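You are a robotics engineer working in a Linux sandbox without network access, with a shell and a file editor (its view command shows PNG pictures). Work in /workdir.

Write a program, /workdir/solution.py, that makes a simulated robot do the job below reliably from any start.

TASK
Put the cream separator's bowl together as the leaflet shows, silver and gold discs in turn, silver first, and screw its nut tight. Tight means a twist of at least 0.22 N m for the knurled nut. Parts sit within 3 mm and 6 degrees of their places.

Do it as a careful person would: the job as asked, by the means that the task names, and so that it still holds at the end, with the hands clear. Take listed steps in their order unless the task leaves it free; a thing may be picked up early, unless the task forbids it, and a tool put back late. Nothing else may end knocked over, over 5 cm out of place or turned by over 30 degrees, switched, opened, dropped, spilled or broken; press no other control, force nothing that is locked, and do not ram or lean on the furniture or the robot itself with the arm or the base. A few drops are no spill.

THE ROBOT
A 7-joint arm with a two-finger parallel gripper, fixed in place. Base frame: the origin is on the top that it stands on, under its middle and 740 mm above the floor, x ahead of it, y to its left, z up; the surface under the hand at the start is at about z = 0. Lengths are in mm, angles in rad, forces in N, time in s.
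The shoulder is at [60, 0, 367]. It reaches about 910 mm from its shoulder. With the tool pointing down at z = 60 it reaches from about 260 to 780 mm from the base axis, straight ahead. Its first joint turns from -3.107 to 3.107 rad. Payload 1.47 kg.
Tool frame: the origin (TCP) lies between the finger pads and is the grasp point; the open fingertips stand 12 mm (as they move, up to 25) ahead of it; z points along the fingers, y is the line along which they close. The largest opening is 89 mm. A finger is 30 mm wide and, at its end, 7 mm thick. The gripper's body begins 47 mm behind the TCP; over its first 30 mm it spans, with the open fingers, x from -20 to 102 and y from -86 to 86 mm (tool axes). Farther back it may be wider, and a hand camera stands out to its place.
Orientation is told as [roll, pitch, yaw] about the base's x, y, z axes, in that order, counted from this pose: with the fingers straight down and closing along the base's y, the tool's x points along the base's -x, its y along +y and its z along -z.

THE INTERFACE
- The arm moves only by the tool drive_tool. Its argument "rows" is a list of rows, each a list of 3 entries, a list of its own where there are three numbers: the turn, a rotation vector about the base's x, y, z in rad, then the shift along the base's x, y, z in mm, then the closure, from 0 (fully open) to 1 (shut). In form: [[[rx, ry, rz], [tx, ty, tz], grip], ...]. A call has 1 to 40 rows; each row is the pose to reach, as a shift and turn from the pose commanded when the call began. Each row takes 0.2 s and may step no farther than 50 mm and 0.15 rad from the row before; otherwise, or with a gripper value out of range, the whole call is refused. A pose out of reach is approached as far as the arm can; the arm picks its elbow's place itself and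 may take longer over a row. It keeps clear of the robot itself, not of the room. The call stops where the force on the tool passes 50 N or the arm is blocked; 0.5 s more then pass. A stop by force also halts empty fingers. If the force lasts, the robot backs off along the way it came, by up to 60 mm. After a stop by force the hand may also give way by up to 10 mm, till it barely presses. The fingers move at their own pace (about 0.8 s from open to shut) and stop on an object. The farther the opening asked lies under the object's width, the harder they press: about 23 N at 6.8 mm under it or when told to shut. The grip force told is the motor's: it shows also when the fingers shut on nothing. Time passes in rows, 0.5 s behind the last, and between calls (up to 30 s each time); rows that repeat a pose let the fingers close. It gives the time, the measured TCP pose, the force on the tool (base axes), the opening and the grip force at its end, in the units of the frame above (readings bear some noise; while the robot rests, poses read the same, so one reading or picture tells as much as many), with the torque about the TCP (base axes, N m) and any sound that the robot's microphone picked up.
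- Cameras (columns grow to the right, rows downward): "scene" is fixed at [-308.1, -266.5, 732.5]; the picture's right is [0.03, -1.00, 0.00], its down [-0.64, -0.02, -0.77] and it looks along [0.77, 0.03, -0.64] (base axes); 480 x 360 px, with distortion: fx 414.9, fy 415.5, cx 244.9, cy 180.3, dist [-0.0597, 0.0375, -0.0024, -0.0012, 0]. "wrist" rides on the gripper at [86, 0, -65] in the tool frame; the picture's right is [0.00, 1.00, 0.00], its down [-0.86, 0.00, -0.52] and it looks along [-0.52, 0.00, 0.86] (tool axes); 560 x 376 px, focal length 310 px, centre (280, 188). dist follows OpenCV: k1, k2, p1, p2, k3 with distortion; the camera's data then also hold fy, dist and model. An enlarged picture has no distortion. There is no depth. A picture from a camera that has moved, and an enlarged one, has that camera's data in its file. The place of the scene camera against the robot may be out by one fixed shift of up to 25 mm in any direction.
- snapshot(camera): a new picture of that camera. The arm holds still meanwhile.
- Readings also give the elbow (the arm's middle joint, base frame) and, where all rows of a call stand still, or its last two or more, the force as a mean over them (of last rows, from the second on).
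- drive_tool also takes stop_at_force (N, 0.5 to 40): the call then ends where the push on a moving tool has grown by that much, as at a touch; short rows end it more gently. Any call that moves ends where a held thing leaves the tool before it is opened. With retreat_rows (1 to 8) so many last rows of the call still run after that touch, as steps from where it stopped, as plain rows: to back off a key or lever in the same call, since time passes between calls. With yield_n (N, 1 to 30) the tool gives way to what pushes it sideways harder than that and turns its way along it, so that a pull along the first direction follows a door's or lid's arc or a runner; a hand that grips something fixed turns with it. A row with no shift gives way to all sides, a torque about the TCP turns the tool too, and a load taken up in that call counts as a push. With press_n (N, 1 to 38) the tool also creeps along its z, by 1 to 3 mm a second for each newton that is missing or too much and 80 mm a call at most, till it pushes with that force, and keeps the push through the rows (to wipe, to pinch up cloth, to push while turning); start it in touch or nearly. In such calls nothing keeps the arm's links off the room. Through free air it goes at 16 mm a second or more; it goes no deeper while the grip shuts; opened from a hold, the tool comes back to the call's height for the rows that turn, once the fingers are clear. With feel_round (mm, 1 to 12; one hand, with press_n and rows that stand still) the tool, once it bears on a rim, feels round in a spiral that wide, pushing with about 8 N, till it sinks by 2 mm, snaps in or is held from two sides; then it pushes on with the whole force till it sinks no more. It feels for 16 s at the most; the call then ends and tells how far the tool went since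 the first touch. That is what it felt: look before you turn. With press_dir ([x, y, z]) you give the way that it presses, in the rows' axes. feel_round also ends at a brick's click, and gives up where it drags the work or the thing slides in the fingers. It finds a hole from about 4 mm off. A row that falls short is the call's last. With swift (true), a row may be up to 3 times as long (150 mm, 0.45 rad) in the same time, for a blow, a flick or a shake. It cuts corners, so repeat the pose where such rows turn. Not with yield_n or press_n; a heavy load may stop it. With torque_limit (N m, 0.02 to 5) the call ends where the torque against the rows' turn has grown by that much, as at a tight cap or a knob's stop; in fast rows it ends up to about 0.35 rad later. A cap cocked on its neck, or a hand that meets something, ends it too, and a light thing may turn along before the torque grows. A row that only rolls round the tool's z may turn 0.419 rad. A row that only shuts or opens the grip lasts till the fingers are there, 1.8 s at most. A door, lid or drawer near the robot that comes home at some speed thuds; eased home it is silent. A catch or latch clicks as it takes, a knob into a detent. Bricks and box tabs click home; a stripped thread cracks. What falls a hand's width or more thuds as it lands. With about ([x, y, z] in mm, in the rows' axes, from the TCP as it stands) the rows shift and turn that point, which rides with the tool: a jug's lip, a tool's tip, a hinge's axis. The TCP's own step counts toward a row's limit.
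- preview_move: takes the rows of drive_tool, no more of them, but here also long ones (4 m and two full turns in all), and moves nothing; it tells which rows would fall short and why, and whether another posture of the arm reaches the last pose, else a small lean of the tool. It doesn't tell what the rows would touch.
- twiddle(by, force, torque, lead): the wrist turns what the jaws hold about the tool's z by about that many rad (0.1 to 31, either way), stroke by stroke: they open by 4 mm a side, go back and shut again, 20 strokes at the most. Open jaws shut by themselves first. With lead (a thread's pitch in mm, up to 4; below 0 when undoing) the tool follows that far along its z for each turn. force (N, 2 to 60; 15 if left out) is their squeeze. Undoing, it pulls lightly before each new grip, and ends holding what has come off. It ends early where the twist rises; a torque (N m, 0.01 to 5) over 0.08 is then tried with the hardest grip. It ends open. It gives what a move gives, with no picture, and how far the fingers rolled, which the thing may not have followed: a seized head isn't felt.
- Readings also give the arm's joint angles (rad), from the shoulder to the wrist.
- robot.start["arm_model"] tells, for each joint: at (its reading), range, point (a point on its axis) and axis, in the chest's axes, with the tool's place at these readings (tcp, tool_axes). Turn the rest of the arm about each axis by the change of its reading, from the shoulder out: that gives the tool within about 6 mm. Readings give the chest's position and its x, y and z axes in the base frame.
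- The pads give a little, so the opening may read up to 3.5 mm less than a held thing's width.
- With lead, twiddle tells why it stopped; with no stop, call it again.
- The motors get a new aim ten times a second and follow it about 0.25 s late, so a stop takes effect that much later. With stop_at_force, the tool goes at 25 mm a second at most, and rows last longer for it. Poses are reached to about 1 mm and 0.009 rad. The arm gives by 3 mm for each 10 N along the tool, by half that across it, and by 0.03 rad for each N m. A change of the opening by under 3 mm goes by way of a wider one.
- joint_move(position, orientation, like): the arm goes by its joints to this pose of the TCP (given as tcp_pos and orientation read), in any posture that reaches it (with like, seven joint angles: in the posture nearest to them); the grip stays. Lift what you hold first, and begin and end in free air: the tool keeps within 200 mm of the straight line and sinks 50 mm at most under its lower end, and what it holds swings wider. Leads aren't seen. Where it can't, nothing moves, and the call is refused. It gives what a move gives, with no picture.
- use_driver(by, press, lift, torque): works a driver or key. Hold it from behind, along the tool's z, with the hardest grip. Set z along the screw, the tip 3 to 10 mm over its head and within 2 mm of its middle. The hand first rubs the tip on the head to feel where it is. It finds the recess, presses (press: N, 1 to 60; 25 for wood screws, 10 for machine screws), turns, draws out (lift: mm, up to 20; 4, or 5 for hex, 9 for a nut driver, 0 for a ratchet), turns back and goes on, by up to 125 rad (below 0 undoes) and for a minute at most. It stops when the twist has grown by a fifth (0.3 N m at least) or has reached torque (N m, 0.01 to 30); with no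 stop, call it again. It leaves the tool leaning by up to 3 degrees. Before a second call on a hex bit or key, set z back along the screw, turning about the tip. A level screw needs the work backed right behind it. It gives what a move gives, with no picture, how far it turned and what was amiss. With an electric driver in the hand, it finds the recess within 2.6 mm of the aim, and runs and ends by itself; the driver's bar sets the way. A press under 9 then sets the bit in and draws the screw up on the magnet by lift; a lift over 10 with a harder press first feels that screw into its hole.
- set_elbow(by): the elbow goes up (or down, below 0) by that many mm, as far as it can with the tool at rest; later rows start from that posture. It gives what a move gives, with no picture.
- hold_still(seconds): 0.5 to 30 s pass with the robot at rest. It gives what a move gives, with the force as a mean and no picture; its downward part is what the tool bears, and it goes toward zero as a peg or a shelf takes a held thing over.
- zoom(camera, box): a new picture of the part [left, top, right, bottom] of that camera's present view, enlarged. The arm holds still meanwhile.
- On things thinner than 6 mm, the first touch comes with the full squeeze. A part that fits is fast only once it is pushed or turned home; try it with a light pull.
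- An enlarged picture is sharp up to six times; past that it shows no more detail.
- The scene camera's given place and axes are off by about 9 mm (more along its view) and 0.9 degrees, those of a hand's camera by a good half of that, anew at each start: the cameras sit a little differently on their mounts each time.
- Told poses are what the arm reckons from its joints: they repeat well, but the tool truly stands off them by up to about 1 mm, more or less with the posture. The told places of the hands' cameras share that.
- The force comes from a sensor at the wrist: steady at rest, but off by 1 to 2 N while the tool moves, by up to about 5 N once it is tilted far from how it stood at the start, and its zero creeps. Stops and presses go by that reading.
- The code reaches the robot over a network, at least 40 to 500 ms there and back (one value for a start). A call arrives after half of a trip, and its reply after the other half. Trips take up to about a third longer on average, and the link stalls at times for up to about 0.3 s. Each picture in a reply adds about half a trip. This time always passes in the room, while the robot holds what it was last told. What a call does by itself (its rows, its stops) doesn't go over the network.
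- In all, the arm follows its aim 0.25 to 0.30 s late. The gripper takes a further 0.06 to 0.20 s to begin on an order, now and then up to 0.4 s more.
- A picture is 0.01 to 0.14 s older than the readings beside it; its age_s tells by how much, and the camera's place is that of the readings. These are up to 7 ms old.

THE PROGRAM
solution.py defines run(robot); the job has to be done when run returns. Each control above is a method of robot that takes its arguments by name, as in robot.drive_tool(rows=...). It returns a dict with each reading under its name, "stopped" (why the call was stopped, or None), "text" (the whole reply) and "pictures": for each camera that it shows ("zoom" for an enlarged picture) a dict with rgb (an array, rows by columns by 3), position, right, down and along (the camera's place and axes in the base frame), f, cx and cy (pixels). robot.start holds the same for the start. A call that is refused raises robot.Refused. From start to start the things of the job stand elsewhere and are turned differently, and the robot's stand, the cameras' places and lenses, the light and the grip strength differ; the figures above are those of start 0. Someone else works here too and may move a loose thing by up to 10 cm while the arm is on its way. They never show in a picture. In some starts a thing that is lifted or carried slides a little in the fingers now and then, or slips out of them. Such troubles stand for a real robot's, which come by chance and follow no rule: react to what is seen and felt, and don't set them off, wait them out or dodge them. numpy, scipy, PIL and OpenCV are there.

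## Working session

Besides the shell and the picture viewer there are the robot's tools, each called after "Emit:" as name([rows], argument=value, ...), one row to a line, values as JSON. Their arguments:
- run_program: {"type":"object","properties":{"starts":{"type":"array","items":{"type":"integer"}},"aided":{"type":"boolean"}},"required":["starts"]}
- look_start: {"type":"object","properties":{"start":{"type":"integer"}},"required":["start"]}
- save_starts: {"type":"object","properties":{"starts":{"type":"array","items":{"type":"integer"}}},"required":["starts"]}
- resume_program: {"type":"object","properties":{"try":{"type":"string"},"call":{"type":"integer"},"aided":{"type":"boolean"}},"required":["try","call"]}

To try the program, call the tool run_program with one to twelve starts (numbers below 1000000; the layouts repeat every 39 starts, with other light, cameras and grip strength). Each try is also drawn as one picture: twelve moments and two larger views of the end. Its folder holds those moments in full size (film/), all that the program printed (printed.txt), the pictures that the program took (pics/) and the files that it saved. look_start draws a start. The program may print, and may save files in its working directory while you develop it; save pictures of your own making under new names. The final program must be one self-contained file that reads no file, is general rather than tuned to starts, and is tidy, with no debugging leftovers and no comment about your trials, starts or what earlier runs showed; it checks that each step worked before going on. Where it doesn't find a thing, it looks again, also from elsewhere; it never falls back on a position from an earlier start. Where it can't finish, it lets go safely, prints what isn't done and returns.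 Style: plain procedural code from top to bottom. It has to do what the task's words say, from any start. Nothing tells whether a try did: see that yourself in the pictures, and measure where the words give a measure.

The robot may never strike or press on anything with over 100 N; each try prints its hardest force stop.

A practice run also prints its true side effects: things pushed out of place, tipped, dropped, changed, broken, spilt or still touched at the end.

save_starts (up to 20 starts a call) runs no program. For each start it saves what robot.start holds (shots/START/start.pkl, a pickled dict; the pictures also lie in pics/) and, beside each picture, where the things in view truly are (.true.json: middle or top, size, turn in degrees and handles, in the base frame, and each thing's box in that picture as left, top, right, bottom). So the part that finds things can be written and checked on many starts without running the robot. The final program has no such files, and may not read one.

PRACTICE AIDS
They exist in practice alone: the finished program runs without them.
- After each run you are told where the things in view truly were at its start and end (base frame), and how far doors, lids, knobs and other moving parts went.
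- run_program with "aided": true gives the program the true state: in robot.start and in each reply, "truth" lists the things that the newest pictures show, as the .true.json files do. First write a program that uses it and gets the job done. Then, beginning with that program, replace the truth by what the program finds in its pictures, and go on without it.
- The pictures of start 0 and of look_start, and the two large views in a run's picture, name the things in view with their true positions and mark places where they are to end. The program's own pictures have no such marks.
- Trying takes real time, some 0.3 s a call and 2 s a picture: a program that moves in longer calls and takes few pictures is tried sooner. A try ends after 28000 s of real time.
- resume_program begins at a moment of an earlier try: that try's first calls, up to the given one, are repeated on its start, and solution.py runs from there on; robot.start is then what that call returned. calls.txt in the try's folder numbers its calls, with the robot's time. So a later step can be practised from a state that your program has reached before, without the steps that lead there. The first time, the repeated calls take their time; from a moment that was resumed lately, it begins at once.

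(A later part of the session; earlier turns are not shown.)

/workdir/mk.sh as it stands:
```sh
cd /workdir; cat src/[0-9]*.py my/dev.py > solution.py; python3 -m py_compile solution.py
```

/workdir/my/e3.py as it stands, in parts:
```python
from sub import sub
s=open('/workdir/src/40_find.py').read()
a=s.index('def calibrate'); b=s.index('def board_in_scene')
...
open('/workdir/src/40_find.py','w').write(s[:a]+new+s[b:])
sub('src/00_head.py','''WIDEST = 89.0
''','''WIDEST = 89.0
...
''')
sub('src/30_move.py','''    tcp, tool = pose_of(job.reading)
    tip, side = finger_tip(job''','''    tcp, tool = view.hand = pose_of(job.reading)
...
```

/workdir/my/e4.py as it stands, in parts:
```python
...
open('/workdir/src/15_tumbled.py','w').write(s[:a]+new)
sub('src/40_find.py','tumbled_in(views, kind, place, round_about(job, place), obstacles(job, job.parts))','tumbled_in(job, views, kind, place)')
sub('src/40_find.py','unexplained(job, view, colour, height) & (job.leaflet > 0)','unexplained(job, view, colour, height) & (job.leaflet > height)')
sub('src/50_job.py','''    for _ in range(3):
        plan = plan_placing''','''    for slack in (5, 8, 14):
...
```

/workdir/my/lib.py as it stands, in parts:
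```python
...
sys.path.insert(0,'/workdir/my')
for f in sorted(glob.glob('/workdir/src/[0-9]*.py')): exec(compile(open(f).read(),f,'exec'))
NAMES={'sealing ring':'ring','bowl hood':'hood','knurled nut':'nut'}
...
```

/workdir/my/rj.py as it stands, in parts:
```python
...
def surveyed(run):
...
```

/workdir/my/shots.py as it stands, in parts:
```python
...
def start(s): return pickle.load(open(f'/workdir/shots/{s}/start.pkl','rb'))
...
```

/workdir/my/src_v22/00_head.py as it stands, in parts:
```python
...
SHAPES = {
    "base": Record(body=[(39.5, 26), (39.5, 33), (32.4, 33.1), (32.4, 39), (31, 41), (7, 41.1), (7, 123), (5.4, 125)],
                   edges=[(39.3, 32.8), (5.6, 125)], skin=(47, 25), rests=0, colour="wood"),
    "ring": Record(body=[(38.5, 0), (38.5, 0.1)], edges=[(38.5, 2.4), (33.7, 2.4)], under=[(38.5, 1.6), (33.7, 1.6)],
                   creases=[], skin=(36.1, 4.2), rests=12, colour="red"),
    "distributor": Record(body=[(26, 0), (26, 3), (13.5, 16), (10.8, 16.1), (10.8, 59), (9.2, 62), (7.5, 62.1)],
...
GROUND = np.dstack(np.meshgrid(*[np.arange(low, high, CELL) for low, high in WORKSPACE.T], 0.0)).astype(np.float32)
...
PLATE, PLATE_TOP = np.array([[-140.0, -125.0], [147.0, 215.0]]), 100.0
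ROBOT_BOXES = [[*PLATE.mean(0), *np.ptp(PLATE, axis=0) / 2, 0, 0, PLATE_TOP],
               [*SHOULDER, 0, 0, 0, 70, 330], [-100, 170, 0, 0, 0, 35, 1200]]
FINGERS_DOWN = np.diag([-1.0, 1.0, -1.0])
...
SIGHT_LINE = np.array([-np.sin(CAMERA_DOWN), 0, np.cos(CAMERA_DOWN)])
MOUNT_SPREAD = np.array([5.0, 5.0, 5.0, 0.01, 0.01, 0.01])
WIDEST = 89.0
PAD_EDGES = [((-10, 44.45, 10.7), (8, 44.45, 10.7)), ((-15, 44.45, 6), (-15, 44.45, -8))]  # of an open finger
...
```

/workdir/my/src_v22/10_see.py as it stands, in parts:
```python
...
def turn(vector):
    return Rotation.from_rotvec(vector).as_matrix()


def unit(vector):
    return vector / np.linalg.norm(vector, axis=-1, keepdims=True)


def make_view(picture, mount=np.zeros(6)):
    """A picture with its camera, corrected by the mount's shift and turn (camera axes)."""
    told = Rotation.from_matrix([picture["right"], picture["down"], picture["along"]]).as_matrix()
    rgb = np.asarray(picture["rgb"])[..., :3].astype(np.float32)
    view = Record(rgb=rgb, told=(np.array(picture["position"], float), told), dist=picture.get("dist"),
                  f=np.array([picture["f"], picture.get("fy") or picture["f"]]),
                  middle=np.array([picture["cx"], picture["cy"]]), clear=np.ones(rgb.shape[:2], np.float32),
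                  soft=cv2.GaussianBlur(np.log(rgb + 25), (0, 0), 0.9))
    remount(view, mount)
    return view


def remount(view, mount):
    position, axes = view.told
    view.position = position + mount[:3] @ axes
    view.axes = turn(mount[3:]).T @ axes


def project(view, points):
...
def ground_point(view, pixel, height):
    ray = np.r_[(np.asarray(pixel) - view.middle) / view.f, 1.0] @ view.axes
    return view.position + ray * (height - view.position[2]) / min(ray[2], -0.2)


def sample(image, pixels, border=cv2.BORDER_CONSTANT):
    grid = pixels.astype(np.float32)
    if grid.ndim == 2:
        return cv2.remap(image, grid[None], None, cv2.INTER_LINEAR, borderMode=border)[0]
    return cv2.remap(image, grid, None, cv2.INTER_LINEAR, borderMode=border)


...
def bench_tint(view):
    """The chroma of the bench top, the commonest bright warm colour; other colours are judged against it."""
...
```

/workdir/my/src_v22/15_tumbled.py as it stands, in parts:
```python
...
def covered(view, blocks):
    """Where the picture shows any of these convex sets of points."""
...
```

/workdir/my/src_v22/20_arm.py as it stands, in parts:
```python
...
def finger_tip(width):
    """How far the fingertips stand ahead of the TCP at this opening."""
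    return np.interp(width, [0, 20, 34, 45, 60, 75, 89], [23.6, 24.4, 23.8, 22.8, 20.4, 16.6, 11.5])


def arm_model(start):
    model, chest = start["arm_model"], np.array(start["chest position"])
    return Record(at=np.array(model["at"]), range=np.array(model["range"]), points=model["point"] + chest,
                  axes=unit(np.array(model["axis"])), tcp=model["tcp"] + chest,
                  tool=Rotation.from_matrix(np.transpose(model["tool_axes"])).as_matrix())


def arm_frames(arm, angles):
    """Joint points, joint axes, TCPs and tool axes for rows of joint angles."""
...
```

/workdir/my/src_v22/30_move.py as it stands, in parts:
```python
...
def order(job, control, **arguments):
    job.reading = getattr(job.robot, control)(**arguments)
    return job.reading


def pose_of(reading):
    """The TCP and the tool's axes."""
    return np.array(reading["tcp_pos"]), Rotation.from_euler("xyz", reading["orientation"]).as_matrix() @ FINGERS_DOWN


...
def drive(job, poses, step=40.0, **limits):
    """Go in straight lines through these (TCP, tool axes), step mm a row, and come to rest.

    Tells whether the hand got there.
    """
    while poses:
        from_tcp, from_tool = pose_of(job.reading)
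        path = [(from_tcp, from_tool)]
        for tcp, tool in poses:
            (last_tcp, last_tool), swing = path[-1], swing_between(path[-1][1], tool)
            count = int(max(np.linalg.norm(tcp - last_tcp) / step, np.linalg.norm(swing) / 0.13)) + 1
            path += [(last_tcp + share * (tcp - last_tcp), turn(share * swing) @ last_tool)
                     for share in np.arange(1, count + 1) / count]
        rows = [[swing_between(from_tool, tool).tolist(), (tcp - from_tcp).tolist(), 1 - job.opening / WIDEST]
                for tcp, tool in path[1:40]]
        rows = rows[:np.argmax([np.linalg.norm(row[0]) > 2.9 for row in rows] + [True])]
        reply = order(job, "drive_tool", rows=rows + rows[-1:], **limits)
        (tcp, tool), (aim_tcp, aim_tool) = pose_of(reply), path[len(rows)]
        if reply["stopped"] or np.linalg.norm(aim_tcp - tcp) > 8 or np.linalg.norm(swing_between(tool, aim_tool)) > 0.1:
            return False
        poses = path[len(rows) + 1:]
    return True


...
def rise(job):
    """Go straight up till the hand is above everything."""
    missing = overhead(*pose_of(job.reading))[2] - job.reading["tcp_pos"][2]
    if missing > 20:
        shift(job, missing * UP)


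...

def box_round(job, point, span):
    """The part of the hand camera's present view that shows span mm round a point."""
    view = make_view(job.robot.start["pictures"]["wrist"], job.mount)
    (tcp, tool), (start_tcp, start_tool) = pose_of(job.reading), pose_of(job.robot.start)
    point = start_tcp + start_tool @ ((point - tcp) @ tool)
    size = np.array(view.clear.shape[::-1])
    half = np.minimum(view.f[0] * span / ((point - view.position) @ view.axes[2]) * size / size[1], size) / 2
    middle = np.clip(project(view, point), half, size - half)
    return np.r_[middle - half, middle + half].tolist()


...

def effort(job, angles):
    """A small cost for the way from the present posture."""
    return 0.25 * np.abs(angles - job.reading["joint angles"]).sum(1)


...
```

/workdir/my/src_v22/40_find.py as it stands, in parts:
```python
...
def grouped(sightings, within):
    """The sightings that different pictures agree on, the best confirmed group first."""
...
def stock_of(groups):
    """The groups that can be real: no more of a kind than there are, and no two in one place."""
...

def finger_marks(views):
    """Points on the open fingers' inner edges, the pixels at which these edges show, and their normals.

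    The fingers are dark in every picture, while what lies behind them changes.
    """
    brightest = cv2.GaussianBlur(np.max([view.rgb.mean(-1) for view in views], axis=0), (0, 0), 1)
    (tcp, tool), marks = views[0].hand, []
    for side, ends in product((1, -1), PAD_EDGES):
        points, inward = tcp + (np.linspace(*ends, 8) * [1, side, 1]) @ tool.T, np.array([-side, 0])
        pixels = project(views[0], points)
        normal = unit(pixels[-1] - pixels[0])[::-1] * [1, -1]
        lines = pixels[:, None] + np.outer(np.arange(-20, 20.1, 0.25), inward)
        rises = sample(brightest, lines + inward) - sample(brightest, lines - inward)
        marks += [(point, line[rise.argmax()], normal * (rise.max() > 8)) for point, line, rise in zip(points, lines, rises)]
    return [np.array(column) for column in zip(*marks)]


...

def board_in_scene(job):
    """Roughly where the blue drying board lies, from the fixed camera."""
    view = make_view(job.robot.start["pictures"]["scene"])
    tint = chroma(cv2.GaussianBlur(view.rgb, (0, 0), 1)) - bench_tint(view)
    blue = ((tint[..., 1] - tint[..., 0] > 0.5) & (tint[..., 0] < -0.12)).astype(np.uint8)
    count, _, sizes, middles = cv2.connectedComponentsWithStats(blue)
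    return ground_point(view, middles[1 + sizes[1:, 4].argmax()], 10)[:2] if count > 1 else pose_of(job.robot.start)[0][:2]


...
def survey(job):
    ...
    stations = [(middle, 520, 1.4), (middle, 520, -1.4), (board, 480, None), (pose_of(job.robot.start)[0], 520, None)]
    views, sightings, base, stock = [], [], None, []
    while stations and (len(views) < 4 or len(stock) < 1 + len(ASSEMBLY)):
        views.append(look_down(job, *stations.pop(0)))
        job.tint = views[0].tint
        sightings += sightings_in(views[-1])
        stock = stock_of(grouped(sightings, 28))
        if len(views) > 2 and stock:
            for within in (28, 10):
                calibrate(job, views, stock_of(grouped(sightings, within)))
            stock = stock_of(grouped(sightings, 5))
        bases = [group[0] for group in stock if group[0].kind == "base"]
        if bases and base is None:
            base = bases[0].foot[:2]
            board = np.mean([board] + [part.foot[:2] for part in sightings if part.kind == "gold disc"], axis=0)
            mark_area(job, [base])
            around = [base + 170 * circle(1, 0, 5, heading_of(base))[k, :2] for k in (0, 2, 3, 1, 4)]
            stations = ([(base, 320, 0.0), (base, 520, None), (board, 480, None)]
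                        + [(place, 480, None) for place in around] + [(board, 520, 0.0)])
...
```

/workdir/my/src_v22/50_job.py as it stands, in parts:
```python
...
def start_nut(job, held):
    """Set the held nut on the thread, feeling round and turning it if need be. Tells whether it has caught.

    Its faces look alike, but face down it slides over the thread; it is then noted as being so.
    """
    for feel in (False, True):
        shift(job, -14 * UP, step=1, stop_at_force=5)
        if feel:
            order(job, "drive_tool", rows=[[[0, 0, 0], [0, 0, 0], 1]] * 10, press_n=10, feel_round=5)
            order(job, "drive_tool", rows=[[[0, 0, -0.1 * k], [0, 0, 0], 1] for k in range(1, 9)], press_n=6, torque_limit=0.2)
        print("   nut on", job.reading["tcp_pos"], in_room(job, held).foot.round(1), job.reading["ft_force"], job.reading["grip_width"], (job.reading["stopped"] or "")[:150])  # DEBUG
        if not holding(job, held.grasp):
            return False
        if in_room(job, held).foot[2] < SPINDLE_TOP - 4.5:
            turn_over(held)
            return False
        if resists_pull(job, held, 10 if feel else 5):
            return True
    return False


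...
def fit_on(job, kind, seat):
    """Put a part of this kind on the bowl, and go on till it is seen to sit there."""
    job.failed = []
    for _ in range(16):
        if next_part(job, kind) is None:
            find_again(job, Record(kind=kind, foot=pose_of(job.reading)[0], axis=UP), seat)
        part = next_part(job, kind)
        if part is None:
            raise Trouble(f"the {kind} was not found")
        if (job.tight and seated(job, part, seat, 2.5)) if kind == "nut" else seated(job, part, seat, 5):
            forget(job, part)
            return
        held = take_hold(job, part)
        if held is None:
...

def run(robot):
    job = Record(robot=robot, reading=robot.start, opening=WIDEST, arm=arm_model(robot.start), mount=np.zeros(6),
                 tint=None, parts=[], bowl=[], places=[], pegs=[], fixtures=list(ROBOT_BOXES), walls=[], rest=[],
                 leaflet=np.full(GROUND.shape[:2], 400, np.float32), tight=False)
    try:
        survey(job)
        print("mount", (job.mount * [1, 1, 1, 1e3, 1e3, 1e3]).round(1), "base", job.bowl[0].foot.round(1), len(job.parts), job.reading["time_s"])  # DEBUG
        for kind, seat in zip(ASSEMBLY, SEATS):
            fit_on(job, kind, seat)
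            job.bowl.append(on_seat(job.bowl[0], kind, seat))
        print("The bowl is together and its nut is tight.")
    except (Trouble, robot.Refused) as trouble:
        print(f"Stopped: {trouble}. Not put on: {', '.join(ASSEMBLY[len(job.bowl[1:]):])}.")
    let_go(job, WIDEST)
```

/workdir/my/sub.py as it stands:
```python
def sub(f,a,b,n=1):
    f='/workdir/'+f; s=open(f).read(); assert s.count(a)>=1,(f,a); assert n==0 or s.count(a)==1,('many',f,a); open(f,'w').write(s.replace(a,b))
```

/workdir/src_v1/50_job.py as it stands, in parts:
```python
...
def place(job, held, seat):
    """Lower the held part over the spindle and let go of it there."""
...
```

```bash
cd /workdir/my; cat > e5.py <<'E'
from sub import sub
import re,glob
sub('src/00_head.py','MOUNT_SPREAD = np.array([5.0, 5.0, 5.0, 0.01, 0.01, 0.01])\n','ERROR_SPREAD = np.repeat([10.0, 0.02, 0.003], [3, 3, 7])  # of the camera\'s shift and turn, and of the joints\' readings\n')
sub('src/10_see.py','''def make_view(picture, mount=np.zeros(6)):
    """A picture with its camera, corrected by the mount's shift and turn (camera axes)."""
''','''def make_view(picture):
    """A picture with its camera, as told."""
''')
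sub('src/10_see.py','''    remount(view, mount)
    return view


def remount(view, mount):
    position, axes = view.told
    view.position = position + mount[:3] @ axes
    view.axes = turn(mount[3:]).T @ axes
''','''    view.position, view.axes = view.told
    return view


def remount(view, mount, swing=np.eye(3), offset=0.0):
    """Correct a view by its camera's shift and turn on the mount, and by the error of the arm that bears it."""
    position, axes = view.told
    view.position = swing @ (position + mount[:3] @ axes) + offset
    view.axes = turn(mount[3:]).T @ axes @ swing.T
''')
sub('src/30_move.py','''def pose_of(reading):
    """The TCP and the tool's axes."""
    return np.array(reading["tcp_pos"]), Rotation.from_euler("xyz", reading["orientation"]).as_matrix() @ FINGERS_DOWN
''','''def told_pose(reading):
    """The TCP and the tool's axes, as the arm reckons them."""
    return np.array(reading["tcp_pos"]), Rotation.from_euler("xyz", reading["orientation"]).as_matrix() @ FINGERS_DOWN


def arm_error(job, reading):
    """The turn and the shift that take a told place to the true one, since the joints read a little wrong."""
    _, _, tcps, tools = arm_frames(job.arm, reading["joint angles"] + np.outer([0, 1], job.joint_errors))
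    swing = tools[1] @ tools[0].T
    return swing, tcps[1] - swing @ tcps[0]


def pose_of(job, reading=None):
    """The true TCP and tool axes, now or at an earlier reading."""
    (swing, offset), (tcp, tool) = arm_error(job, reading or job.reading), told_pose(reading or job.reading)
    return swing @ tcp + offset, swing @ tool


def tcp_of(job):
    return pose_of(job)[0]
''')
sub('src/30_move.py','''    while poses:
        from_tcp, from_tool = pose_of(job.reading)
''','''    true_swing, offset = arm_error(job, job.reading)
    poses = [((tcp - offset) @ true_swing, true_swing.T @ tool) for tcp, tool in poses]
    while poses:
        from_tcp, from_tool = told_pose(job.reading)
''')
sub('src/30_move.py','= pose_of(reply), path','= told_pose(reply), path')
s=open('/workdir/src/30_move.py').read()
a=s.index('def box_round'); b=s.index('def effort')
s=s[:a]+'''def eye_of(start):
    """The hand's camera in the tool's axes."""
    eye, (tcp, tool) = make_view(start["pictures"]["wrist"]), told_pose(start)
    eye.position, eye.axes = eye.told = (eye.position - tcp) @ tool, eye.axes @ tool
    return eye


def box_round(job, point, span):
    """The part of the hand camera's present view that shows span mm round a point."""
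    eye, (tcp, tool) = job.eye, pose_of(job)
    point, size = (point - tcp) @ tool, np.array(eye.clear.shape[::-1])
    half = np.minimum(eye.f[0] * span / ((point - eye.position) @ eye.axes[2]) * size / size[1], size) / 2
    middle = np.clip(project(eye, point), half, size - half)
    return np.r_[middle - half, middle + half].tolist()


def mask_robot(job, view):
    """Mark the fingers and the robot's plate as being in a picture's way."""
    tcp, tool = pose_of(job, view.reading)
    tip, side = finger_tip(view.reading["grip_width"]), view.reading["grip_width"] / 2
    pad = [(x, side + y, tip - z) for x in (-16, 16) for y in (-0.5, 9) for z in (-1, 50)]
    link = [(x, side + y, tip - z) for x in (-12, 12) for y, z in ((5, 15), (14, 15), (45, 70), (0, 70))]
    blocks = [tcp + (np.array(block) * [1, sign, 1]) @ tool.T for block in (pad, link) for sign in (1, -1)]
    plate = [(x, y, z) for x in np.linspace(*PLATE[:, 0], 12) for y in np.linspace(*PLATE[:, 1], 12) for z in (70, PLATE_TOP)]
    view.in_the_way = blocks + [np.array(plate)]
    view.clear[:] = ~covered(view, view.in_the_way)


def look(job, point=None, span=110):
    """A picture from the hand's camera, enlarged round a point if one is given."""
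    if point is None:
        view = make_view(job.robot.snapshot(camera="wrist")["pictures"]["wrist"])
    else:
        view = make_view(job.robot.zoom(camera="wrist", box=box_round(job, point, span))["pictures"]["zoom"])
    view.reading = job.reading
    remount(view, job.mount, *arm_error(job, view.reading))
    mask_robot(job, view)
    view.tint = bench_tint(view) if job.tint is None else job.tint
    return view


'''+s[b:]
open('/workdir/src/30_move.py','w').write(s)
s=open('/workdir/src/40_find.py').read()
a=s.index('def finger_marks'); b=s.index('def board_in_scene')
s=s[:a]+'''def finger_marks(eye, views):
    """Points on the open fingers' inner edges, the pixels at which these edges show, and their normals.

    The fingers are dark in every picture, while what lies behind them changes.
    """
    brightest, marks = cv2.GaussianBlur(np.max([view.rgb.mean(-1) for view in views], axis=0), (0, 0), 1), []
    for side, ends in product((1, -1), PAD_EDGES):
        points, inward = np.linspace(*ends, 8) * [1, side, 1], np.array([-side, 0])
        pixels = project(eye, points)
        normal = unit(pixels[-1] - pixels[0])[::-1] * [1, -1]
        lines = pixels[:, None] + np.outer(np.arange(-20, 20.1, 0.25), inward)
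        rises = sample(brightest, lines + inward) - sample(brightest, lines - inward)
        marks += [(point, line[rise.argmax()], normal * (rise.max() > 8)) for point, line, rise in zip(points, lines, rises)]
    return [np.array(column) for column in zip(*marks)]


def calibrate(job, views, groups, finger_weight):
    """Find the errors of the camera's mount and of the joints, from parts seen in several pictures and the fingers."""
    def misses(errors):
        job.mount, job.joint_errors = errors[:6], errors[6:]
        remount(job.eye, job.mount)
        for view in views:
            remount(view, job.mount, *arm_error(job, view.reading))
        places = [np.array([ground_point(part.view, part.pixel, SHAPES[part.kind].rests + part.level)
                            for part in group]) for group in groups]
        return np.r_[np.ravel([miss for place in places for miss in place - place.mean(0)]),
                     finger_weight * ((project(job.eye, points) - pixels) * normals).sum(1), errors / ERROR_SPREAD]

    points, pixels, normals = finger_marks(job.eye, views)
    misses(least_squares(misses, np.r_[job.mount, job.joint_errors], x_scale=ERROR_SPREAD, loss="soft_l1",
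                         f_scale=0.6, ftol=1e-4).x)
    for view in views:
        mask_robot(job, view)


'''+s[b:]
open('/workdir/src/40_find.py','w').write(s)
sub('src/40_find.py','''            for within in (28, 10):
                calibrate(job, views, stock_of(grouped(sightings, within)))
''','''            for within, finger_weight in ((28, 0), (10, 1), (10, 1)):
                calibrate(job, views, stock_of(grouped(sightings, within)), finger_weight)
''')
for f in glob.glob('/workdir/src/[0-9]*.py'):
    s=open(f).read()
    s=s.replace('pose_of(job.robot.start)[0]','tcp_of(job)').replace('pose_of(job.reading)[0]','tcp_of(job)').replace('pose_of(job.reading)','pose_of(job)')
    s='\n'.join(l if l.endswith('# DEBUG') else l.replace('job.reading["tcp_pos"]','tcp_of(job)') for l in s.split('\n'))
    open(f,'w').write(s)
sub('src/50_job.py','''    job = Record(robot=robot, reading=robot.start, opening=WIDEST, arm=arm_model(robot.start), mount=np.zeros(6),
                 tint=None, parts=[], bowl=[], places=[], pegs=[], fixtures=list(ROBOT_BOXES), walls=[], rest=[],
                 leaflet=np.full(GROUND.shape[:2], 400, np.float32), tight=False)
''','''    job = new_job(robot)
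''')
sub('src/50_job.py','''def run(robot):''','''def new_job(robot):
    """All that the program knows of the robot and the bench."""
    return Record(robot=robot, reading=robot.start, opening=WIDEST, arm=arm_model(robot.start), eye=eye_of(robot.start),
                  mount=np.zeros(6), joint_errors=np.zeros(7), tint=None, parts=[], bowl=[], perches=[], failed=[],
                  places=[], pegs=[], fixtures=list(ROBOT_BOXES), walls=[], rest=[],
                  leaflet=np.full(GROUND.shape[:2], 400, np.float32), tight=False)


def run(robot):''')
sub('src/50_job.py','len(job.parts), job.reading["time_s"])','len(job.parts), (job.joint_errors * 1e3).round(1))')
sub('src/50_job.py','''        if feel:
            order(job, "drive_tool", rows=[[[0, 0, 0], [0, 0, 0], 1]] * 10, press_n=10, feel_round=5)
            order(job,''','''        if feel:
            order(job, "drive_tool", rows=[[[0, 0, 0], [0, 0, 0], 1]] * 10, press_n=10, feel_round=5)
        order(job,''')
sub('src/50_job.py','''"""Set the held nut on the thread, feeling round and turning it if need be.''','''"""Press the held nut on the thread and turn it a little, feeling round if need be.''')
s=open('/workdir/my/rj.py').read()
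s=re.sub(r'job = Record\(robot=f.*\n','job = new_job(f)\n',s); open('/workdir/my/rj.py','w').write(s)
E
python e5.py; cd ..; sh mk.sh; cd my; cat > t20.py <<'E'
from rj import *
import sys,time
for run in sys.argv[1:]:
    t=time.process_time(); log,job,views=surveyed(run)
    print(run,(job.mount*[1,1,1,1e3,1e3,1e3]).round(1),(job.joint_errors*1e3).round(1),job.bowl[0].foot.round(1),len(job.parts),len(views),round(time.process_time()-t,1),flush=True)
E
python t20.py 022_start45 021_start59 020_start27 021_start77 022_start100; grep -n "nut on\|pull" ../runs/021*/out.txt | cut -c1-150 | head -24
```

```text
022_start45 [ 0.5  1.1  1.5 -4.6  4.8  1.8] [ 0.   2.4 -2.5  1.9  7.1 -1.  -1.7] [ 587. -275.   -0.] 15 7 14.8
021_start59 [-2.4 -8.  11.8 -7.1 -0.8 -5.7] [-0.  -2.4  1.5 -0.3  1.6  0.2  0.1] [ 551.5 -308.7   -0. ] 15 6 12.8
020_start27 [1.5 1.1 0.3 6.9 2.7 0.6] [-0.  -4.7  1.9 -1.9 -0.2 -0.5  0.4] [396.6  86.5  -0. ] 15 5 10.0
021_start77 [-4.9  4.   0.6 -4.   4.8 -8.3] [ 0.  -1.1 -0.5  2.4 -2.  -1.3 -2. ] [ 550.6 -239.5   -0. ] 15 5 9.8
022_start100 [-0.6 -0.8  6.3 -6.3  5.2  2.6] [-0.  -1.  -1.  -0.7  0.3 -0.6  0.1] [221.1 340.5  -0. ] 15 5 7.6
../runs/021_start58/out.txt:105:[290]    nut on [183.2, 366.0, 153.9] [185.2 367.1 128.9] [0.5, 1.3, -0.6] 33.2 stopped in row 3: the force on the too
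../runs/021_start58/out.txt:106:[291]    pull [183.6, 365.8, 159.7] [0.6, 0.4, -0.5] 
../runs/021_start58/out.txt:107:[294]    nut on [182.5, 367.4, 151.6] [184.6 366.4 126.6] [-0.6, 1.2, 3.7] 32.3 
../runs/021_start58/out.txt:108:[295]    pull [182.5, 367.4, 151.6] [0.6, 1.0, 0.4] stopped in row 5: the force on the tool changed by as much a
../runs/021_start59/out.txt:110:[310]    nut on [549.8, -309.4, 153.3] [ 550.7 -310.5  127. ] [0.2, -1.1, 0.2] 33.5 stopped in row 4: the force on the
../runs/021_start59/out.txt:111:[311]    pull [549.8, -309.4, 153.3] [0.2, -1.2, -0.2] stopped in row 3: the force on the tool changed by as much a
../runs/021_start62/out.txt:105:[297]    nut on [515.5, -275.4, 153.4] [ 515.  -275.8  126.6] [0.0, 0.2, -0.3] 33.7 stopped in row 5: the force on the
../runs/021_start62/out.txt:106:[298]    pull [515.6, -275.5, 153.5] [-0.1, 0.0, -0.6] stopped in row 4: the force on the tool changed by as much a
../runs/021_start64/out.txt:110:[310]    nut on [549.1, -309.2, 153.6] [ 550.5 -310.9  127. ] [0.3, -0.6, -0.5] 32.4 stopped in row 6: the force on th
../runs/021_start64/out.txt:111:[311]    pull [549.1, -309.2, 153.6] [0.2, -0.6, -0.6] stopped in row 4: the force on the tool changed by as much a
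../runs/021_start65/out.txt:107:[300]    nut on [586.5, -275.6, 154.2] [ 586.7 -275.4  126.5] [1.3, 1.0, 0.6] 34.0 stopped in row 6: the force on the 
../runs/021_start65/out.txt:108:[301]    pull [586.5, -275.6, 154.2] [1.6, 0.5, 0.2] stopped in row 3: the force on the tool changed by as much a
../runs/021_start67/out.txt:112:[309]    nut on [514.6, -273.8, 153.3] [ 515.8 -275.6  126.9] [-0.9, 0.1, 0.1] 32.5 stopped in row 5: the force on the
../runs/021_start67/out.txt:113:[310]    pull [514.7, -273.8, 153.3] [-0.5, 0.0, -0.5] stopped in row 4: the force on the tool changed by as much a
../runs/021_start71/out.txt:111:[319]    nut on [549.8, -239.1, 153.3] [ 551.3 -240.7  127.1] [-0.3, -0.2, 0.1] 34.1 stopped in row 5: the force on th
../runs/021_start71/out.txt:112:[320]    pull [549.8, -239.1, 153.3] [0.0, -0.3, -0.2] stopped in row 4: the force on the tool changed by as much a
../runs/021_start76/out.txt:106:[293]    nut on [550.6, -310.1, 152.1] [ 550.2 -311.   126.3] [-0.6, -0.4, 0.2] 34.0 stopped in row 7: the force on th
../runs/021_start76/out.txt:107:[294]    pull [550.6, -310.1, 152.1] [-0.4, -0.4, 0.0] stopped in row 4: the force on the tool changed by as much a
../runs/021_start77/out.txt:110:[298]    nut on [549.5, -239.3, 153.2] [ 550.  -238.   127.1] [-1.0, -0.1, 0.0] 32.4 stopped in row 5: the force on th
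../runs/021_start77/out.txt:111:[299]    pull [549.5, -239.2, 153.1] [-0.2, -0.2, -0.4] stopped in row 5: the force on the tool changed by as much a
```

```bash
cd /workdir && sh mk.sh && wc -l src/*.py solution.py && ls runs | tail -25
```

```text
   103 src/00_head.py
   279 src/10_see.py
   124 src/15_tumbled.py
   153 src/20_arm.py
   222 src/30_move.py
   315 src/40_find.py
   474 src/50_job.py
  1699 solution.py
  3369 total
020_start32
020_start33
020_start35
020_start37
020_start38
021_start45
021_start58
021_start59
021_start62
021_start64
021_start65
021_start67
021_start71
021_start76
021_start77
022_start100
022_start101
022_start102
022_start103
022_start105
022_start108
022_start111
022_start114
022_start117
022_start45
```

```bash
cd /workdir && cat src/00_head.py src/10_see.py
```

```text
"""Assemble the cream separator's bowl: ring, distributor, ten discs, necked disc, hood, nut.

Every part is a solid of revolution. It is found by fitting its circles to the edges in the hand
camera's pictures, measured again in the fingers beside the spindle, lowered by feel and checked
where it sits. Lengths are in mm, angles in rad.
"""
from itertools import product
from types import SimpleNamespace as Record

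import cv2
import numpy as np
from scipy.optimize import least_squares, minimize
from scipy.spatial import ConvexHull
from scipy.spatial.transform import Rotation

UP = np.array([0.0, 0.0, 1.0])

# Shapes, as (radius, height over the foot): "body" is the outer profile, "edges" and "under" are the circles
# that show as edges from above and from below, "creases" show from aside, and on "skin" the colour is read.
DISC = dict(body=[(30, 0), (30, 2), (15.3, 16.4), (11.4, 16.5)], edges=[(30, 1.6), (15.3, 16.4), (11.4, 16.4)],
            under=[(30, 0.4), (17, 14.4), (11.4, 15)], creases=[], skin=(23, 8.9), rests=24.2)
SHAPES = {
    "base": Record(body=[(39.5, 26), (39.5, 33), (32.4, 33.1), (32.4, 39), (31, 41), (7, 41.1), (7, 123), (5.4, 125)],
                   edges=[(39.3, 32.8), (5.6, 125)], skin=(47, 25), rests=0, colour="wood"),
    "ring": Record(body=[(38.5, 0), (38.5, 0.1)], edges=[(38.5, 2.4), (33.7, 2.4)], under=[(38.5, 1.6), (33.7, 1.6)],
                   creases=[], skin=(36.1, 4.2), rests=12, colour="red"),
    "distributor": Record(body=[(26, 0), (26, 3), (13.5, 16), (10.8, 16.1), (10.8, 59), (9.2, 62), (7.5, 62.1)],
                          edges=[(26, 2.5), (10.8, 59), (7.5, 62)], under=[(26, 0.5), (10.8, 59)],
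                          creases=[(13.5, 16)], skin=(20, 9.3), rests=0, colour="grey"),
    "silver disc": Record(colour="grey", **DISC),
    "gold disc": Record(colour="gold", **DISC),
    "necked disc": Record(body=[(30, 0), (30, 2), (14.5, 17), (14.5, 33), (13.5, 34), (11.5, 34.1)],
                          edges=[(30, 1.6), (14.3, 33.2), (11.5, 34)], under=[(30, 0.4), (11.5, 17)],
                          creases=[(14.5, 17)], skin=(23, 8.9), rests=0, colour="blue"),
    "hood": Record(body=[(36.6, 0), (36, 44), (18.6, 63), (18.6, 80), (17.6, 81), (7.6, 81.1)],
                   edges=[(36.6, 1), (18.3, 80.5), (7.6, 81)], under=[(36.6, 0.3), (33, 0), (33, 43)],
                   creases=[(36, 43), (18.6, 63)], skin=(13, 81), rests=0, colour="grey"),
    "nut": Record(body=[(6.8, -0.1), (16.8, 0), (16.8, 13), (16, 14), (6.8, 14.1)], edges=[(16.3, 13.7), (6.8, 14)],
                  under=[(16.3, -0.1), (6.8, -0.1), (16.8, 13)], creases=[(16.8, 0.5)], skin=(11.5, 14), rests=0, colour="gold"),
}
TWO_FACED = ("ring", "nut")
PLAIN_DISCS = ("silver disc", "gold disc")
ASSEMBLY = ["ring", "distributor", *PLAIN_DISCS * 5, "necked disc", "hood", "nut"]
SEATS = [33, 41] + [44 + 3.5 * k for k in range(11)] + [37, 118]
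SPINDLE_TOP = 125.0
NUT_TURNS = 24.0  # the least that the nut turns from the thread's start to its seat
EDGE_FLOOR = 0.025  # the weakest step in log brightness that counts as an edge
SURE_FIT = {"ring": 0.63, "distributor": 0.63, "silver disc": 0.7, "gold disc": 0.7, "necked disc": 0.6,
            "hood": 0.5, "nut": 0.7}

# The bench is mapped on a grid of square cells.
WORKSPACE = np.array([[-400.0, -750.0], [1050.0, 1000.0]])
CELL = 2.5
GROUND = np.dstack(np.meshgrid(*[np.arange(low, high, CELL) for low, high in WORKSPACE.T], 0.0)).astype(np.float32)

# The robot. Obstacles are boxes: x, y, two half widths, yaw, a radius that pads them, and their top.
SHOULDER = np.array([60.0, 0.0])
PLATE, PLATE_TOP = np.array([[-140.0, -125.0], [147.0, 215.0]]), 100.0
ROBOT_BOXES = [[*PLATE.mean(0), *np.ptp(PLATE, axis=0) / 2, 0, 0, PLATE_TOP],
               [*SHOULDER, 0, 0, 0, 70, 330], [-100, 170, 0, 0, 0, 35, 1200]]
FINGERS_DOWN = np.diag([-1.0, 1.0, -1.0])
CAMERA = np.array([86.0, 0.0, -65.0])
CAMERA_DOWN = 0.54  # the hand's tilt at which its camera looks straight down
SIGHT_LINE = np.array([-np.sin(CAMERA_DOWN), 0, np.cos(CAMERA_DOWN)])
ERROR_SPREAD = np.repeat([10.0, 0.02, 0.003], [3, 3, 7])  # of the camera's shift and turn, and of the joints' readings
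WIDEST = 89.0
PAD_EDGES = [((-10, 44.45, 10.7), (8, 44.45, 10.7)), ((-15, 44.45, 6), (-15, 44.45, -8))]  # of an open finger
HAND_TILTS = np.array([-0.78, 1.2])  # farther than this the hand meets the bench
AZIMUTHS = np.radians(np.arange(-175, 180, 10))
TRAVEL_HEIGHT = 190.0  # of the hand's lowest point
CARRY_HEIGHT = 142.0  # of the held part's lowest point
UNREACHABLE = 100.0  # the cost of a pose out of reach
TOO_CROWDED = 60.0  # the cost above which the hand does not go
WALL_GAP = 95.0  # from the leaflet's lower edge to the beam on the wall

# Grasps for the way onto the spindle. The point of the part's axis at "level" over its foot comes to lie at
# x and y in the tool's axes, "depth" behind the fingertips. The hand leans by "tilt", so that the spindle passes
# between its body and its camera. The part is let go "falls" above its seat.
LEAN = 0.66
DISC_GRASP = Record(level=1, x=-6, ys=[0], depth=6, width=60, opening=76, release=72, tilt=LEAN, falls=7)
GRASPS = {
    "ring": Record(level=2, x=-8, ys=[-36, 36], depth=6, width=6, opening=22, release=14, tilt=LEAN, falls=14.5),
    "distributor": Record(level=50, x=0, ys=[0], depth=10, width=21.6, opening=48, release=40, tilt=LEAN, falls=0),
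    "silver disc": DISC_GRASP,
    "gold disc": DISC_GRASP,
    "necked disc": Record(level=30, x=-4, ys=[0], depth=7, width=29, opening=52, release=45, tilt=LEAN, falls=0),
    "hood": Record(level=76.5, x=-4, ys=[0], depth=7, width=37.2, opening=60, release=55, tilt=LEAN, falls=0),
    "nut": Record(level=9, x=0, ys=[0], depth=5.5, width=33.5, opening=55, release=50, tilt=0.0, falls=0),
}

# Where a part that lies awkwardly can be pinched, as (level, width, the level under which it is wider),
# and the most that it may lean when let go if it is to fall on its foot.
PINCHES = {
    "ring": [(2, 6, -np.inf)],
    "distributor": [(48, 21.6, 17), (1.5, 52, -np.inf)],
    "silver disc": [(1, 60, -np.inf)],
    "gold disc": [(1, 60, -np.inf)],
    "necked disc": [(31, 29, 17), (1, 60, -np.inf)],
    "hood": [(77, 37.2, 63), (32, 72, -np.inf)],
    "nut": [(7, 33.5, -np.inf)],
}
RIGHTS_ITSELF = {"ring": 1.0, "distributor": 0.6, "silver disc": 1.3, "gold disc": 1.3, "necked disc": 1.0,
                 "hood": 0.5, "nut": 0.7}


# ---------------------------------------------------------------- pictures

def turn(vector):
    return Rotation.from_rotvec(vector).as_matrix()


def unit(vector):
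    return vector / np.linalg.norm(vector, axis=-1, keepdims=True)


def make_view(picture):
    """A picture with its camera, as told."""
    told = Rotation.from_matrix([picture["right"], picture["down"], picture["along"]]).as_matrix()
    rgb = np.asarray(picture["rgb"])[..., :3].astype(np.float32)
    view = Record(rgb=rgb, told=(np.array(picture["position"], float), told), dist=picture.get("dist"),
                  f=np.array([picture["f"], picture.get("fy") or picture["f"]]),
                  middle=np.array([picture["cx"], picture["cy"]]), clear=np.ones(rgb.shape[:2], np.float32),
                  soft=cv2.GaussianBlur(np.log(rgb + 25), (0, 0), 0.9))
    view.position, view.axes = view.told
    return view


def remount(view, mount, swing=np.eye(3), offset=0.0):
    """Correct a view by its camera's shift and turn on the mount, and by the error of the arm that bears it."""
    position, axes = view.told
    view.position = swing @ (position + mount[:3] @ axes) + offset
    view.axes = turn(mount[3:]).T @ axes @ swing.T


def project(view, points):
    local = (points - view.position) @ view.axes.T
    xy = local[..., :2] / np.maximum(local[..., 2:], 5.0)
    if view.dist is not None:
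        k1, k2, p1, p2 = view.dist[:4]
        x, y = np.clip(xy[..., 0], -2, 2), np.clip(xy[..., 1], -2, 2)
        r2 = x * x + y * y
        grow = 1 + k1 * r2 + k2 * r2 * r2
        xy = np.stack([x * grow + 2 * p1 * x * y + p2 * (r2 + 2 * x * x),
                       y * grow + p1 * (r2 + 2 * y * y) + 2 * p2 * x * y], -1)
    return xy * view.f + view.middle


def ground_point(view, pixel, height):
    ray = np.r_[(np.asarray(pixel) - view.middle) / view.f, 1.0] @ view.axes
    return view.position + ray * (height - view.position[2]) / min(ray[2], -0.2)


def sample(image, pixels, border=cv2.BORDER_CONSTANT):
    grid = pixels.astype(np.float32)
    if grid.ndim == 2:
        return cv2.remap(image, grid[None], None, cv2.INTER_LINEAR, borderMode=border)[0]
    return cv2.remap(image, grid, None, cv2.INTER_LINEAR, borderMode=border)


def chroma(rgb):
    """Redness and blueness against green, whatever the brightness."""
    level = np.log(rgb + 6.0)
    return np.stack([level[..., 0] - level[..., 1], level[..., 2] - level[..., 1]], -1)


def bench_tint(view):
    """The chroma of the bench top, the commonest bright warm colour; other colours are judged against it."""
    rgb = view.rgb[view.clear > 0]
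    tints = chroma(rgb)
    warm = (tints[:, 0] - tints[:, 1] > 0.08) & (rgb[:, 1] > np.percentile(rgb[:, 1], 35))
    counts, red, blue = np.histogram2d(*tints[warm].T, bins=80, range=[(-0.4, 0.4), (-0.8, 0.0)])
    i, j = np.unravel_index(cv2.GaussianBlur(counts, (0, 0), 2).argmax(), counts.shape)
    return np.array([red[i], blue[j]]) + 0.005


def has_colour(tint, colour):
    red, blue = tint[..., 0], tint[..., 1]
    return {"grey": (blue > 0.03) & (blue < 0.55) & (np.abs(red) < 0.2),
            "gold": (blue < -0.3) & (red > 0.03) & (red < 0.45),
            "blue": (blue > 0.54) & (red < -0.25),
            "red": (red > 0.35) & (blue > -0.25),
            "wood": (red > 0.12) & (red < 0.5) & (blue < 0.0)}[colour]


# ---------------------------------------------------------------- finding round parts

def circle(radius, height, count, phase=0.0):
    angles = np.linspace(0, 2 * np.pi, count, endpoint=False) + phase
    return np.stack([radius * np.cos(angles), radius * np.sin(angles), np.full(count, float(height))], -1)


def frame_of(axis):
    """The shortest turn that takes the vertical to this axis."""
    side = np.cross(UP, axis)
    size = np.linalg.norm(side)
    return turn(side / size * np.arctan2(size, axis[2])) if size > 1e-6 else np.diag([1.0, axis[2], axis[2]])


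def hidden_by(part, points, eye):
    """Which of these points the part's wall hides from the eye."""
    frame = frame_of(part.axis)
    local = (points - part.foot) @ frame
    rays = unit((eye - part.foot) @ frame - local)
    body = np.array(SHAPES[part.kind].body) - [0.3, 0]
    (radii, lows), (widenings, rises) = body[:-1].T, np.diff(body, axis=0).T
    wall, slope = radii + (local[:, 2:] - lows) * widenings / rises, rays[:, 2:] * widenings / rises
    a, b, c = ((u[:, :2] * v[:, :2]).sum(1, keepdims=True) - less
               for u, v, less in ((rays, rays, slope ** 2), (local, rays, wall * slope), (local, local, wall ** 2)))
    meets = b * b > a * c
    distances = (np.multiply.outer([1, -1], np.sqrt(meets * (b * b - a * c))) - b) / (a + 1e-12)
    heights = local[:, 2:] + distances * rays[:, 2:] - lows
    return (meets & (distances > 0.8) & (heights >= 0) & (heights <= rises)).any((0, 2))


def circle_lines(circles):
    rings = [circle(radius, height, int(24 + 1.2 * radius)) for radius, height in circles]
    return [(ring, unit(np.cross(UP, ring))) for ring in rings]


def flank_lines(kind, eye):
    """The straight lines along which the part's wall turns away from an eye that is given in its axes."""
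    body, lines = np.array(SHAPES[kind].body), []
    for (radius, low), (widening, rise) in zip(body, np.diff(body, axis=0)):
        cosine = (radius + widening / rise * (eye[2] - low)) / (np.hypot(*eye[:2]) + 1e-6)
        if rise > 5 and abs(cosine) < 1:
            for angle in np.arctan2(eye[1], eye[0]) + np.arccos(cosine) * np.array([1, -1]):
                outward = np.array([np.cos(angle), np.sin(angle), 0])
                along, shares = widening * outward + rise * UP, np.linspace(0.1, 0.9, int(rise / 2.5) + 2)
                lines.append((radius * outward + low * UP + np.outer(shares, along), np.outer(shares > 0, unit(along))))
    return lines


def outline(view, part, others=(), circles=None):
    """The visible points of the part's edges with their tangents and line numbers, and the share that is visible.

    The edges are these circles, else those of an upright part, or all that a tumbled one shows.
    """
    shape, frame = SHAPES[part.kind], frame_of(part.axis)
    eye = (view.position - part.foot) @ frame
    if circles is None and getattr(part, "tumbled", False):
        lines = circle_lines(shape.edges + shape.creases if unit(eye)[2] > -0.25 else shape.under)
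        lines += flank_lines(part.kind, eye)
    else:
        lines = circle_lines(circles or shape.edges)
    points, tangents = (np.vstack(column) @ frame.T for column in zip(*lines))
    points += part.foot
    which = np.concatenate([np.full(len(line), k) for k, (line, _) in enumerate(lines)])
    seen = sample(view.clear, project(view, points)) > 0.99
    for body in (part, *others):
        seen &= ~hidden_by(body, points, view.position)
    return points[seen], tangents[seen], which[seen], seen.mean()


def find_edges(view, points, tangents, reach):
    """The best edge within reach (pixels) across each model point: its pixel, normal and strength."""
    pixels = project(view, points)
    along = unit(project(view, points + 0.05 * tangents) - pixels)
    normals = np.stack([along[:, 1], -along[:, 0]], -1)
    steps = np.arange(-np.ceil(reach) - 1, np.ceil(reach) + 1.1, 0.5)
    line = pixels[:, None] + steps[None, :, None] * normals[:, None]
    profile = sum(sample(view.soft, line + k * along[:, None], cv2.BORDER_REPLICATE) for k in (-1.5, 0, 1.5)) / 3
    slope = np.linalg.norm(profile[:, 2:] - profile[:, :-2], axis=-1)
    before, here, after = slope[:, :-2], slope[:, 1:-1], slope[:, 2:]
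    peaks = (here >= before) & (here > after)
    worth = peaks * np.sqrt(here) * np.exp(-0.7 * (steps[2:-2] / reach) ** 2)
    rows, best = np.arange(len(points)), worth.argmax(1)
    before, here, after = before[rows, best], here[rows, best], after[rows, best]
    offset = steps[2:-2][best] + 0.25 * (before - after) / np.minimum(before - 2 * here + after, -1e-6)
    return pixels + offset[:, None] * normals, normals, here * peaks[rows, best]


def fit_part(views, guess, freedom=(50, 50, 0.01, 1e-4), reaches=(4, 2.5, 1.2, 0.8), others=(), circles=None):
    """Move a guessed part till its edges lie on those of the pictures.

    freedom: how far it may plausibly be off in x, y, z and tilt; reaches: search widths in mm.
    The result's support is the share of its visible outline that the pictures confirm.
    """
    part = Record(**{**vars(guess), "support": 0.0, "shown": 0.0})
    spread, change = np.array([*freedom, freedom[3]], float), np.zeros(5)

    def frame(change):
        return frame_of(guess.axis) @ turn([change[3], change[4], 0])

    def misses(change):
        foot, axes = guess.foot + change[:3], frame(change)
        return np.concatenate([((project(view, foot + points @ axes.T) - pixels) * normals).sum(1)
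                               for view, points, pixels, normals in matches])

    for reach in reaches:
        matches, facts, shown = [], [], []
        for number, view in enumerate(views):
            points, tangents, which, share = outline(view, part, others, circles)
            shown.append(share)
            if len(points) >= 12:
                scale = view.f[0] / max((part.foot - view.position) @ view.axes[2], 30.0)
                pixels, normals, strength = find_edges(view, points, tangents, max(reach * scale, 1.5))
                matches.append((view, (points - part.foot) @ frame(change), pixels, normals))
                facts.append([strength > EDGE_FLOOR, which + 100 * number, np.full(len(which), scale)])
        part.shown = np.mean(shown)
        if not matches:
            return part
        firm, which, scale = np.hstack(facts)
        tolerance = np.maximum(0.25 * reach * scale, 0.4)
        for _ in range(4):
            miss = misses(change)
            slopes = np.stack([(misses(change + 1e-3 * e) - miss) * 1e3 for e in np.eye(5)], -1)
            weights = firm / (1 + (miss / tolerance) ** 2) / tolerance ** 2 / 4
            change -= np.linalg.solve((slopes.T * weights) @ slopes + np.diag(spread ** -2),
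                                      (slopes.T * weights) @ miss + change / spread ** 2)
        part.foot, part.axis = guess.foot + change[:3], frame(change) @ UP
    good = firm * (np.abs(misses(change)) < np.maximum(0.55 * reaches[-1] * scale, 0.9))
    part.support = float(np.mean([good[which == k].mean() for k in set(which) if (which == k).sum() > 5] or [0]))
    return part


def shows_colour(views, part, others=()):
    """Whether the pictures have the part's colour where the part would be."""
    points = part.foot + circle(*SHAPES[part.kind].skin, 48) @ frame_of(part.axis).T
    tints = []
    for view in views:
        pixels = project(view, points)
        seen = sample(view.clear, pixels) > 0.99
        for other in others:
            seen &= ~hidden_by(other, points, view.position)
        tints += list(chroma(sample(view.rgb, pixels))[seen] - view.tint)
    return len(tints) > 3 and bool(has_colour(np.median(tints, axis=0), SHAPES[part.kind].colour))


def is_print(view, part):
    """Whether a seeming distributor has paper round it; the leaflet's pale prints can pass for one."""
    pixels = project(view, part.foot + np.vstack([circle(radius, 0, 32) for radius in (38, 46)]))
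    pale = has_colour(chroma(sample(view.rgb, pixels)) - view.tint, "grey")
    shown = sample(view.clear, pixels) > 0.99
    return part.kind == "distributor" and (pale & shown).sum() > 0.28 * shown.sum()


def roundness_maps(view, corner, size, cell, circles):
    """For each circle (radius, height), how well it fits the picture round each cell of a level grid."""
    x, y = np.meshgrid(corner[0] + cell * np.arange(size[0]), corner[1] + cell * np.arange(size[1]))
    maps = []
    for radius, height in circles:
        pixels = project(view, np.stack([x, y, np.full(x.shape, height)], -1))
        level = sample(view.soft, pixels, cv2.BORDER_REPLICATE)
        gx, gy = (cv2.Sobel(level, cv2.CV_32F, i, 1 - i, scale=0.125) for i in (1, 0))
        xx, yy, xy = (gx * gx).sum(-1), (gy * gy).sum(-1), (gx * gy).sum(-1)
        weight = sample(view.clear, pixels) / (xx + yy + 0.03 ** 2)
        half = int(radius / cell) + 3
        u, v = np.meshgrid(*[np.arange(-half, half + 1.0)] * 2)
        band = np.exp(-(np.hypot(u, v) - radius / cell) ** 2)
        band /= band.sum() * np.maximum(u * u + v * v, 1)
        maps.append(cv2.filter2D((xx - yy) * weight, -1, band * (u * u - v * v), borderType=cv2.BORDER_CONSTANT)
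                    + cv2.filter2D(2 * xy * weight, -1, band * 2 * u * v, borderType=cv2.BORDER_CONSTANT))
    return maps


def detect(view, kind, near=None, within=0.0, height=None, least=0.55):
    """The upright parts of this kind in the picture (or near a place), the surest first."""
    shape = SHAPES[kind]
    height = shape.rests if height is None else height
    rows, columns = view.clear.shape
    seen = np.array([ground_point(view, (u, v), height)[:2] for u in (0, columns) for v in (0, rows)])
    low, high = np.maximum(seen.min(0), WORKSPACE[0]), np.minimum(seen.max(0), WORKSPACE[1])
    if near is not None:
        low, high = np.maximum(low, near[:2] - within - 45), np.minimum(high, near[:2] + within + 45)
    if (high - low).min() < 30:
        return []
    cell = float(np.clip(0.9 * (view.position[2] - height) / view.f[0], 0.8, 1.8))
    size = ((high - low) / cell).astype(int)
    score = np.mean(roundness_maps(view, low, size, cell, [(r, z + height) for r, z in shape.edges]), axis=0)
    peaks = np.argwhere((score == cv2.dilate(score, np.ones((15, 15)))) & (score > 0.3))
    found = []
    for row, column in sorted(peaks.tolist(), key=lambda p: -score[p[0], p[1]])[:24]:
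        guess = Record(kind=kind, foot=np.r_[low + cell * np.array([column, row]), height], axis=UP)
        if near is not None and np.linalg.norm(guess.foot[:2] - near[:2]) > within:
            continue
        if not shows_colour([view], guess) or is_print(view, guess):
            continue
        part = fit_part([view], guess, (50, 50, 2, 1e-4), (2.5, 1.2, 0.8))
        part.score = (part.support + float(score[row, column])) / 2
        if part.score > least and part.shown > 0.4:
            found.append(part)
    return sorted(found, key=lambda part: -part.score)
```

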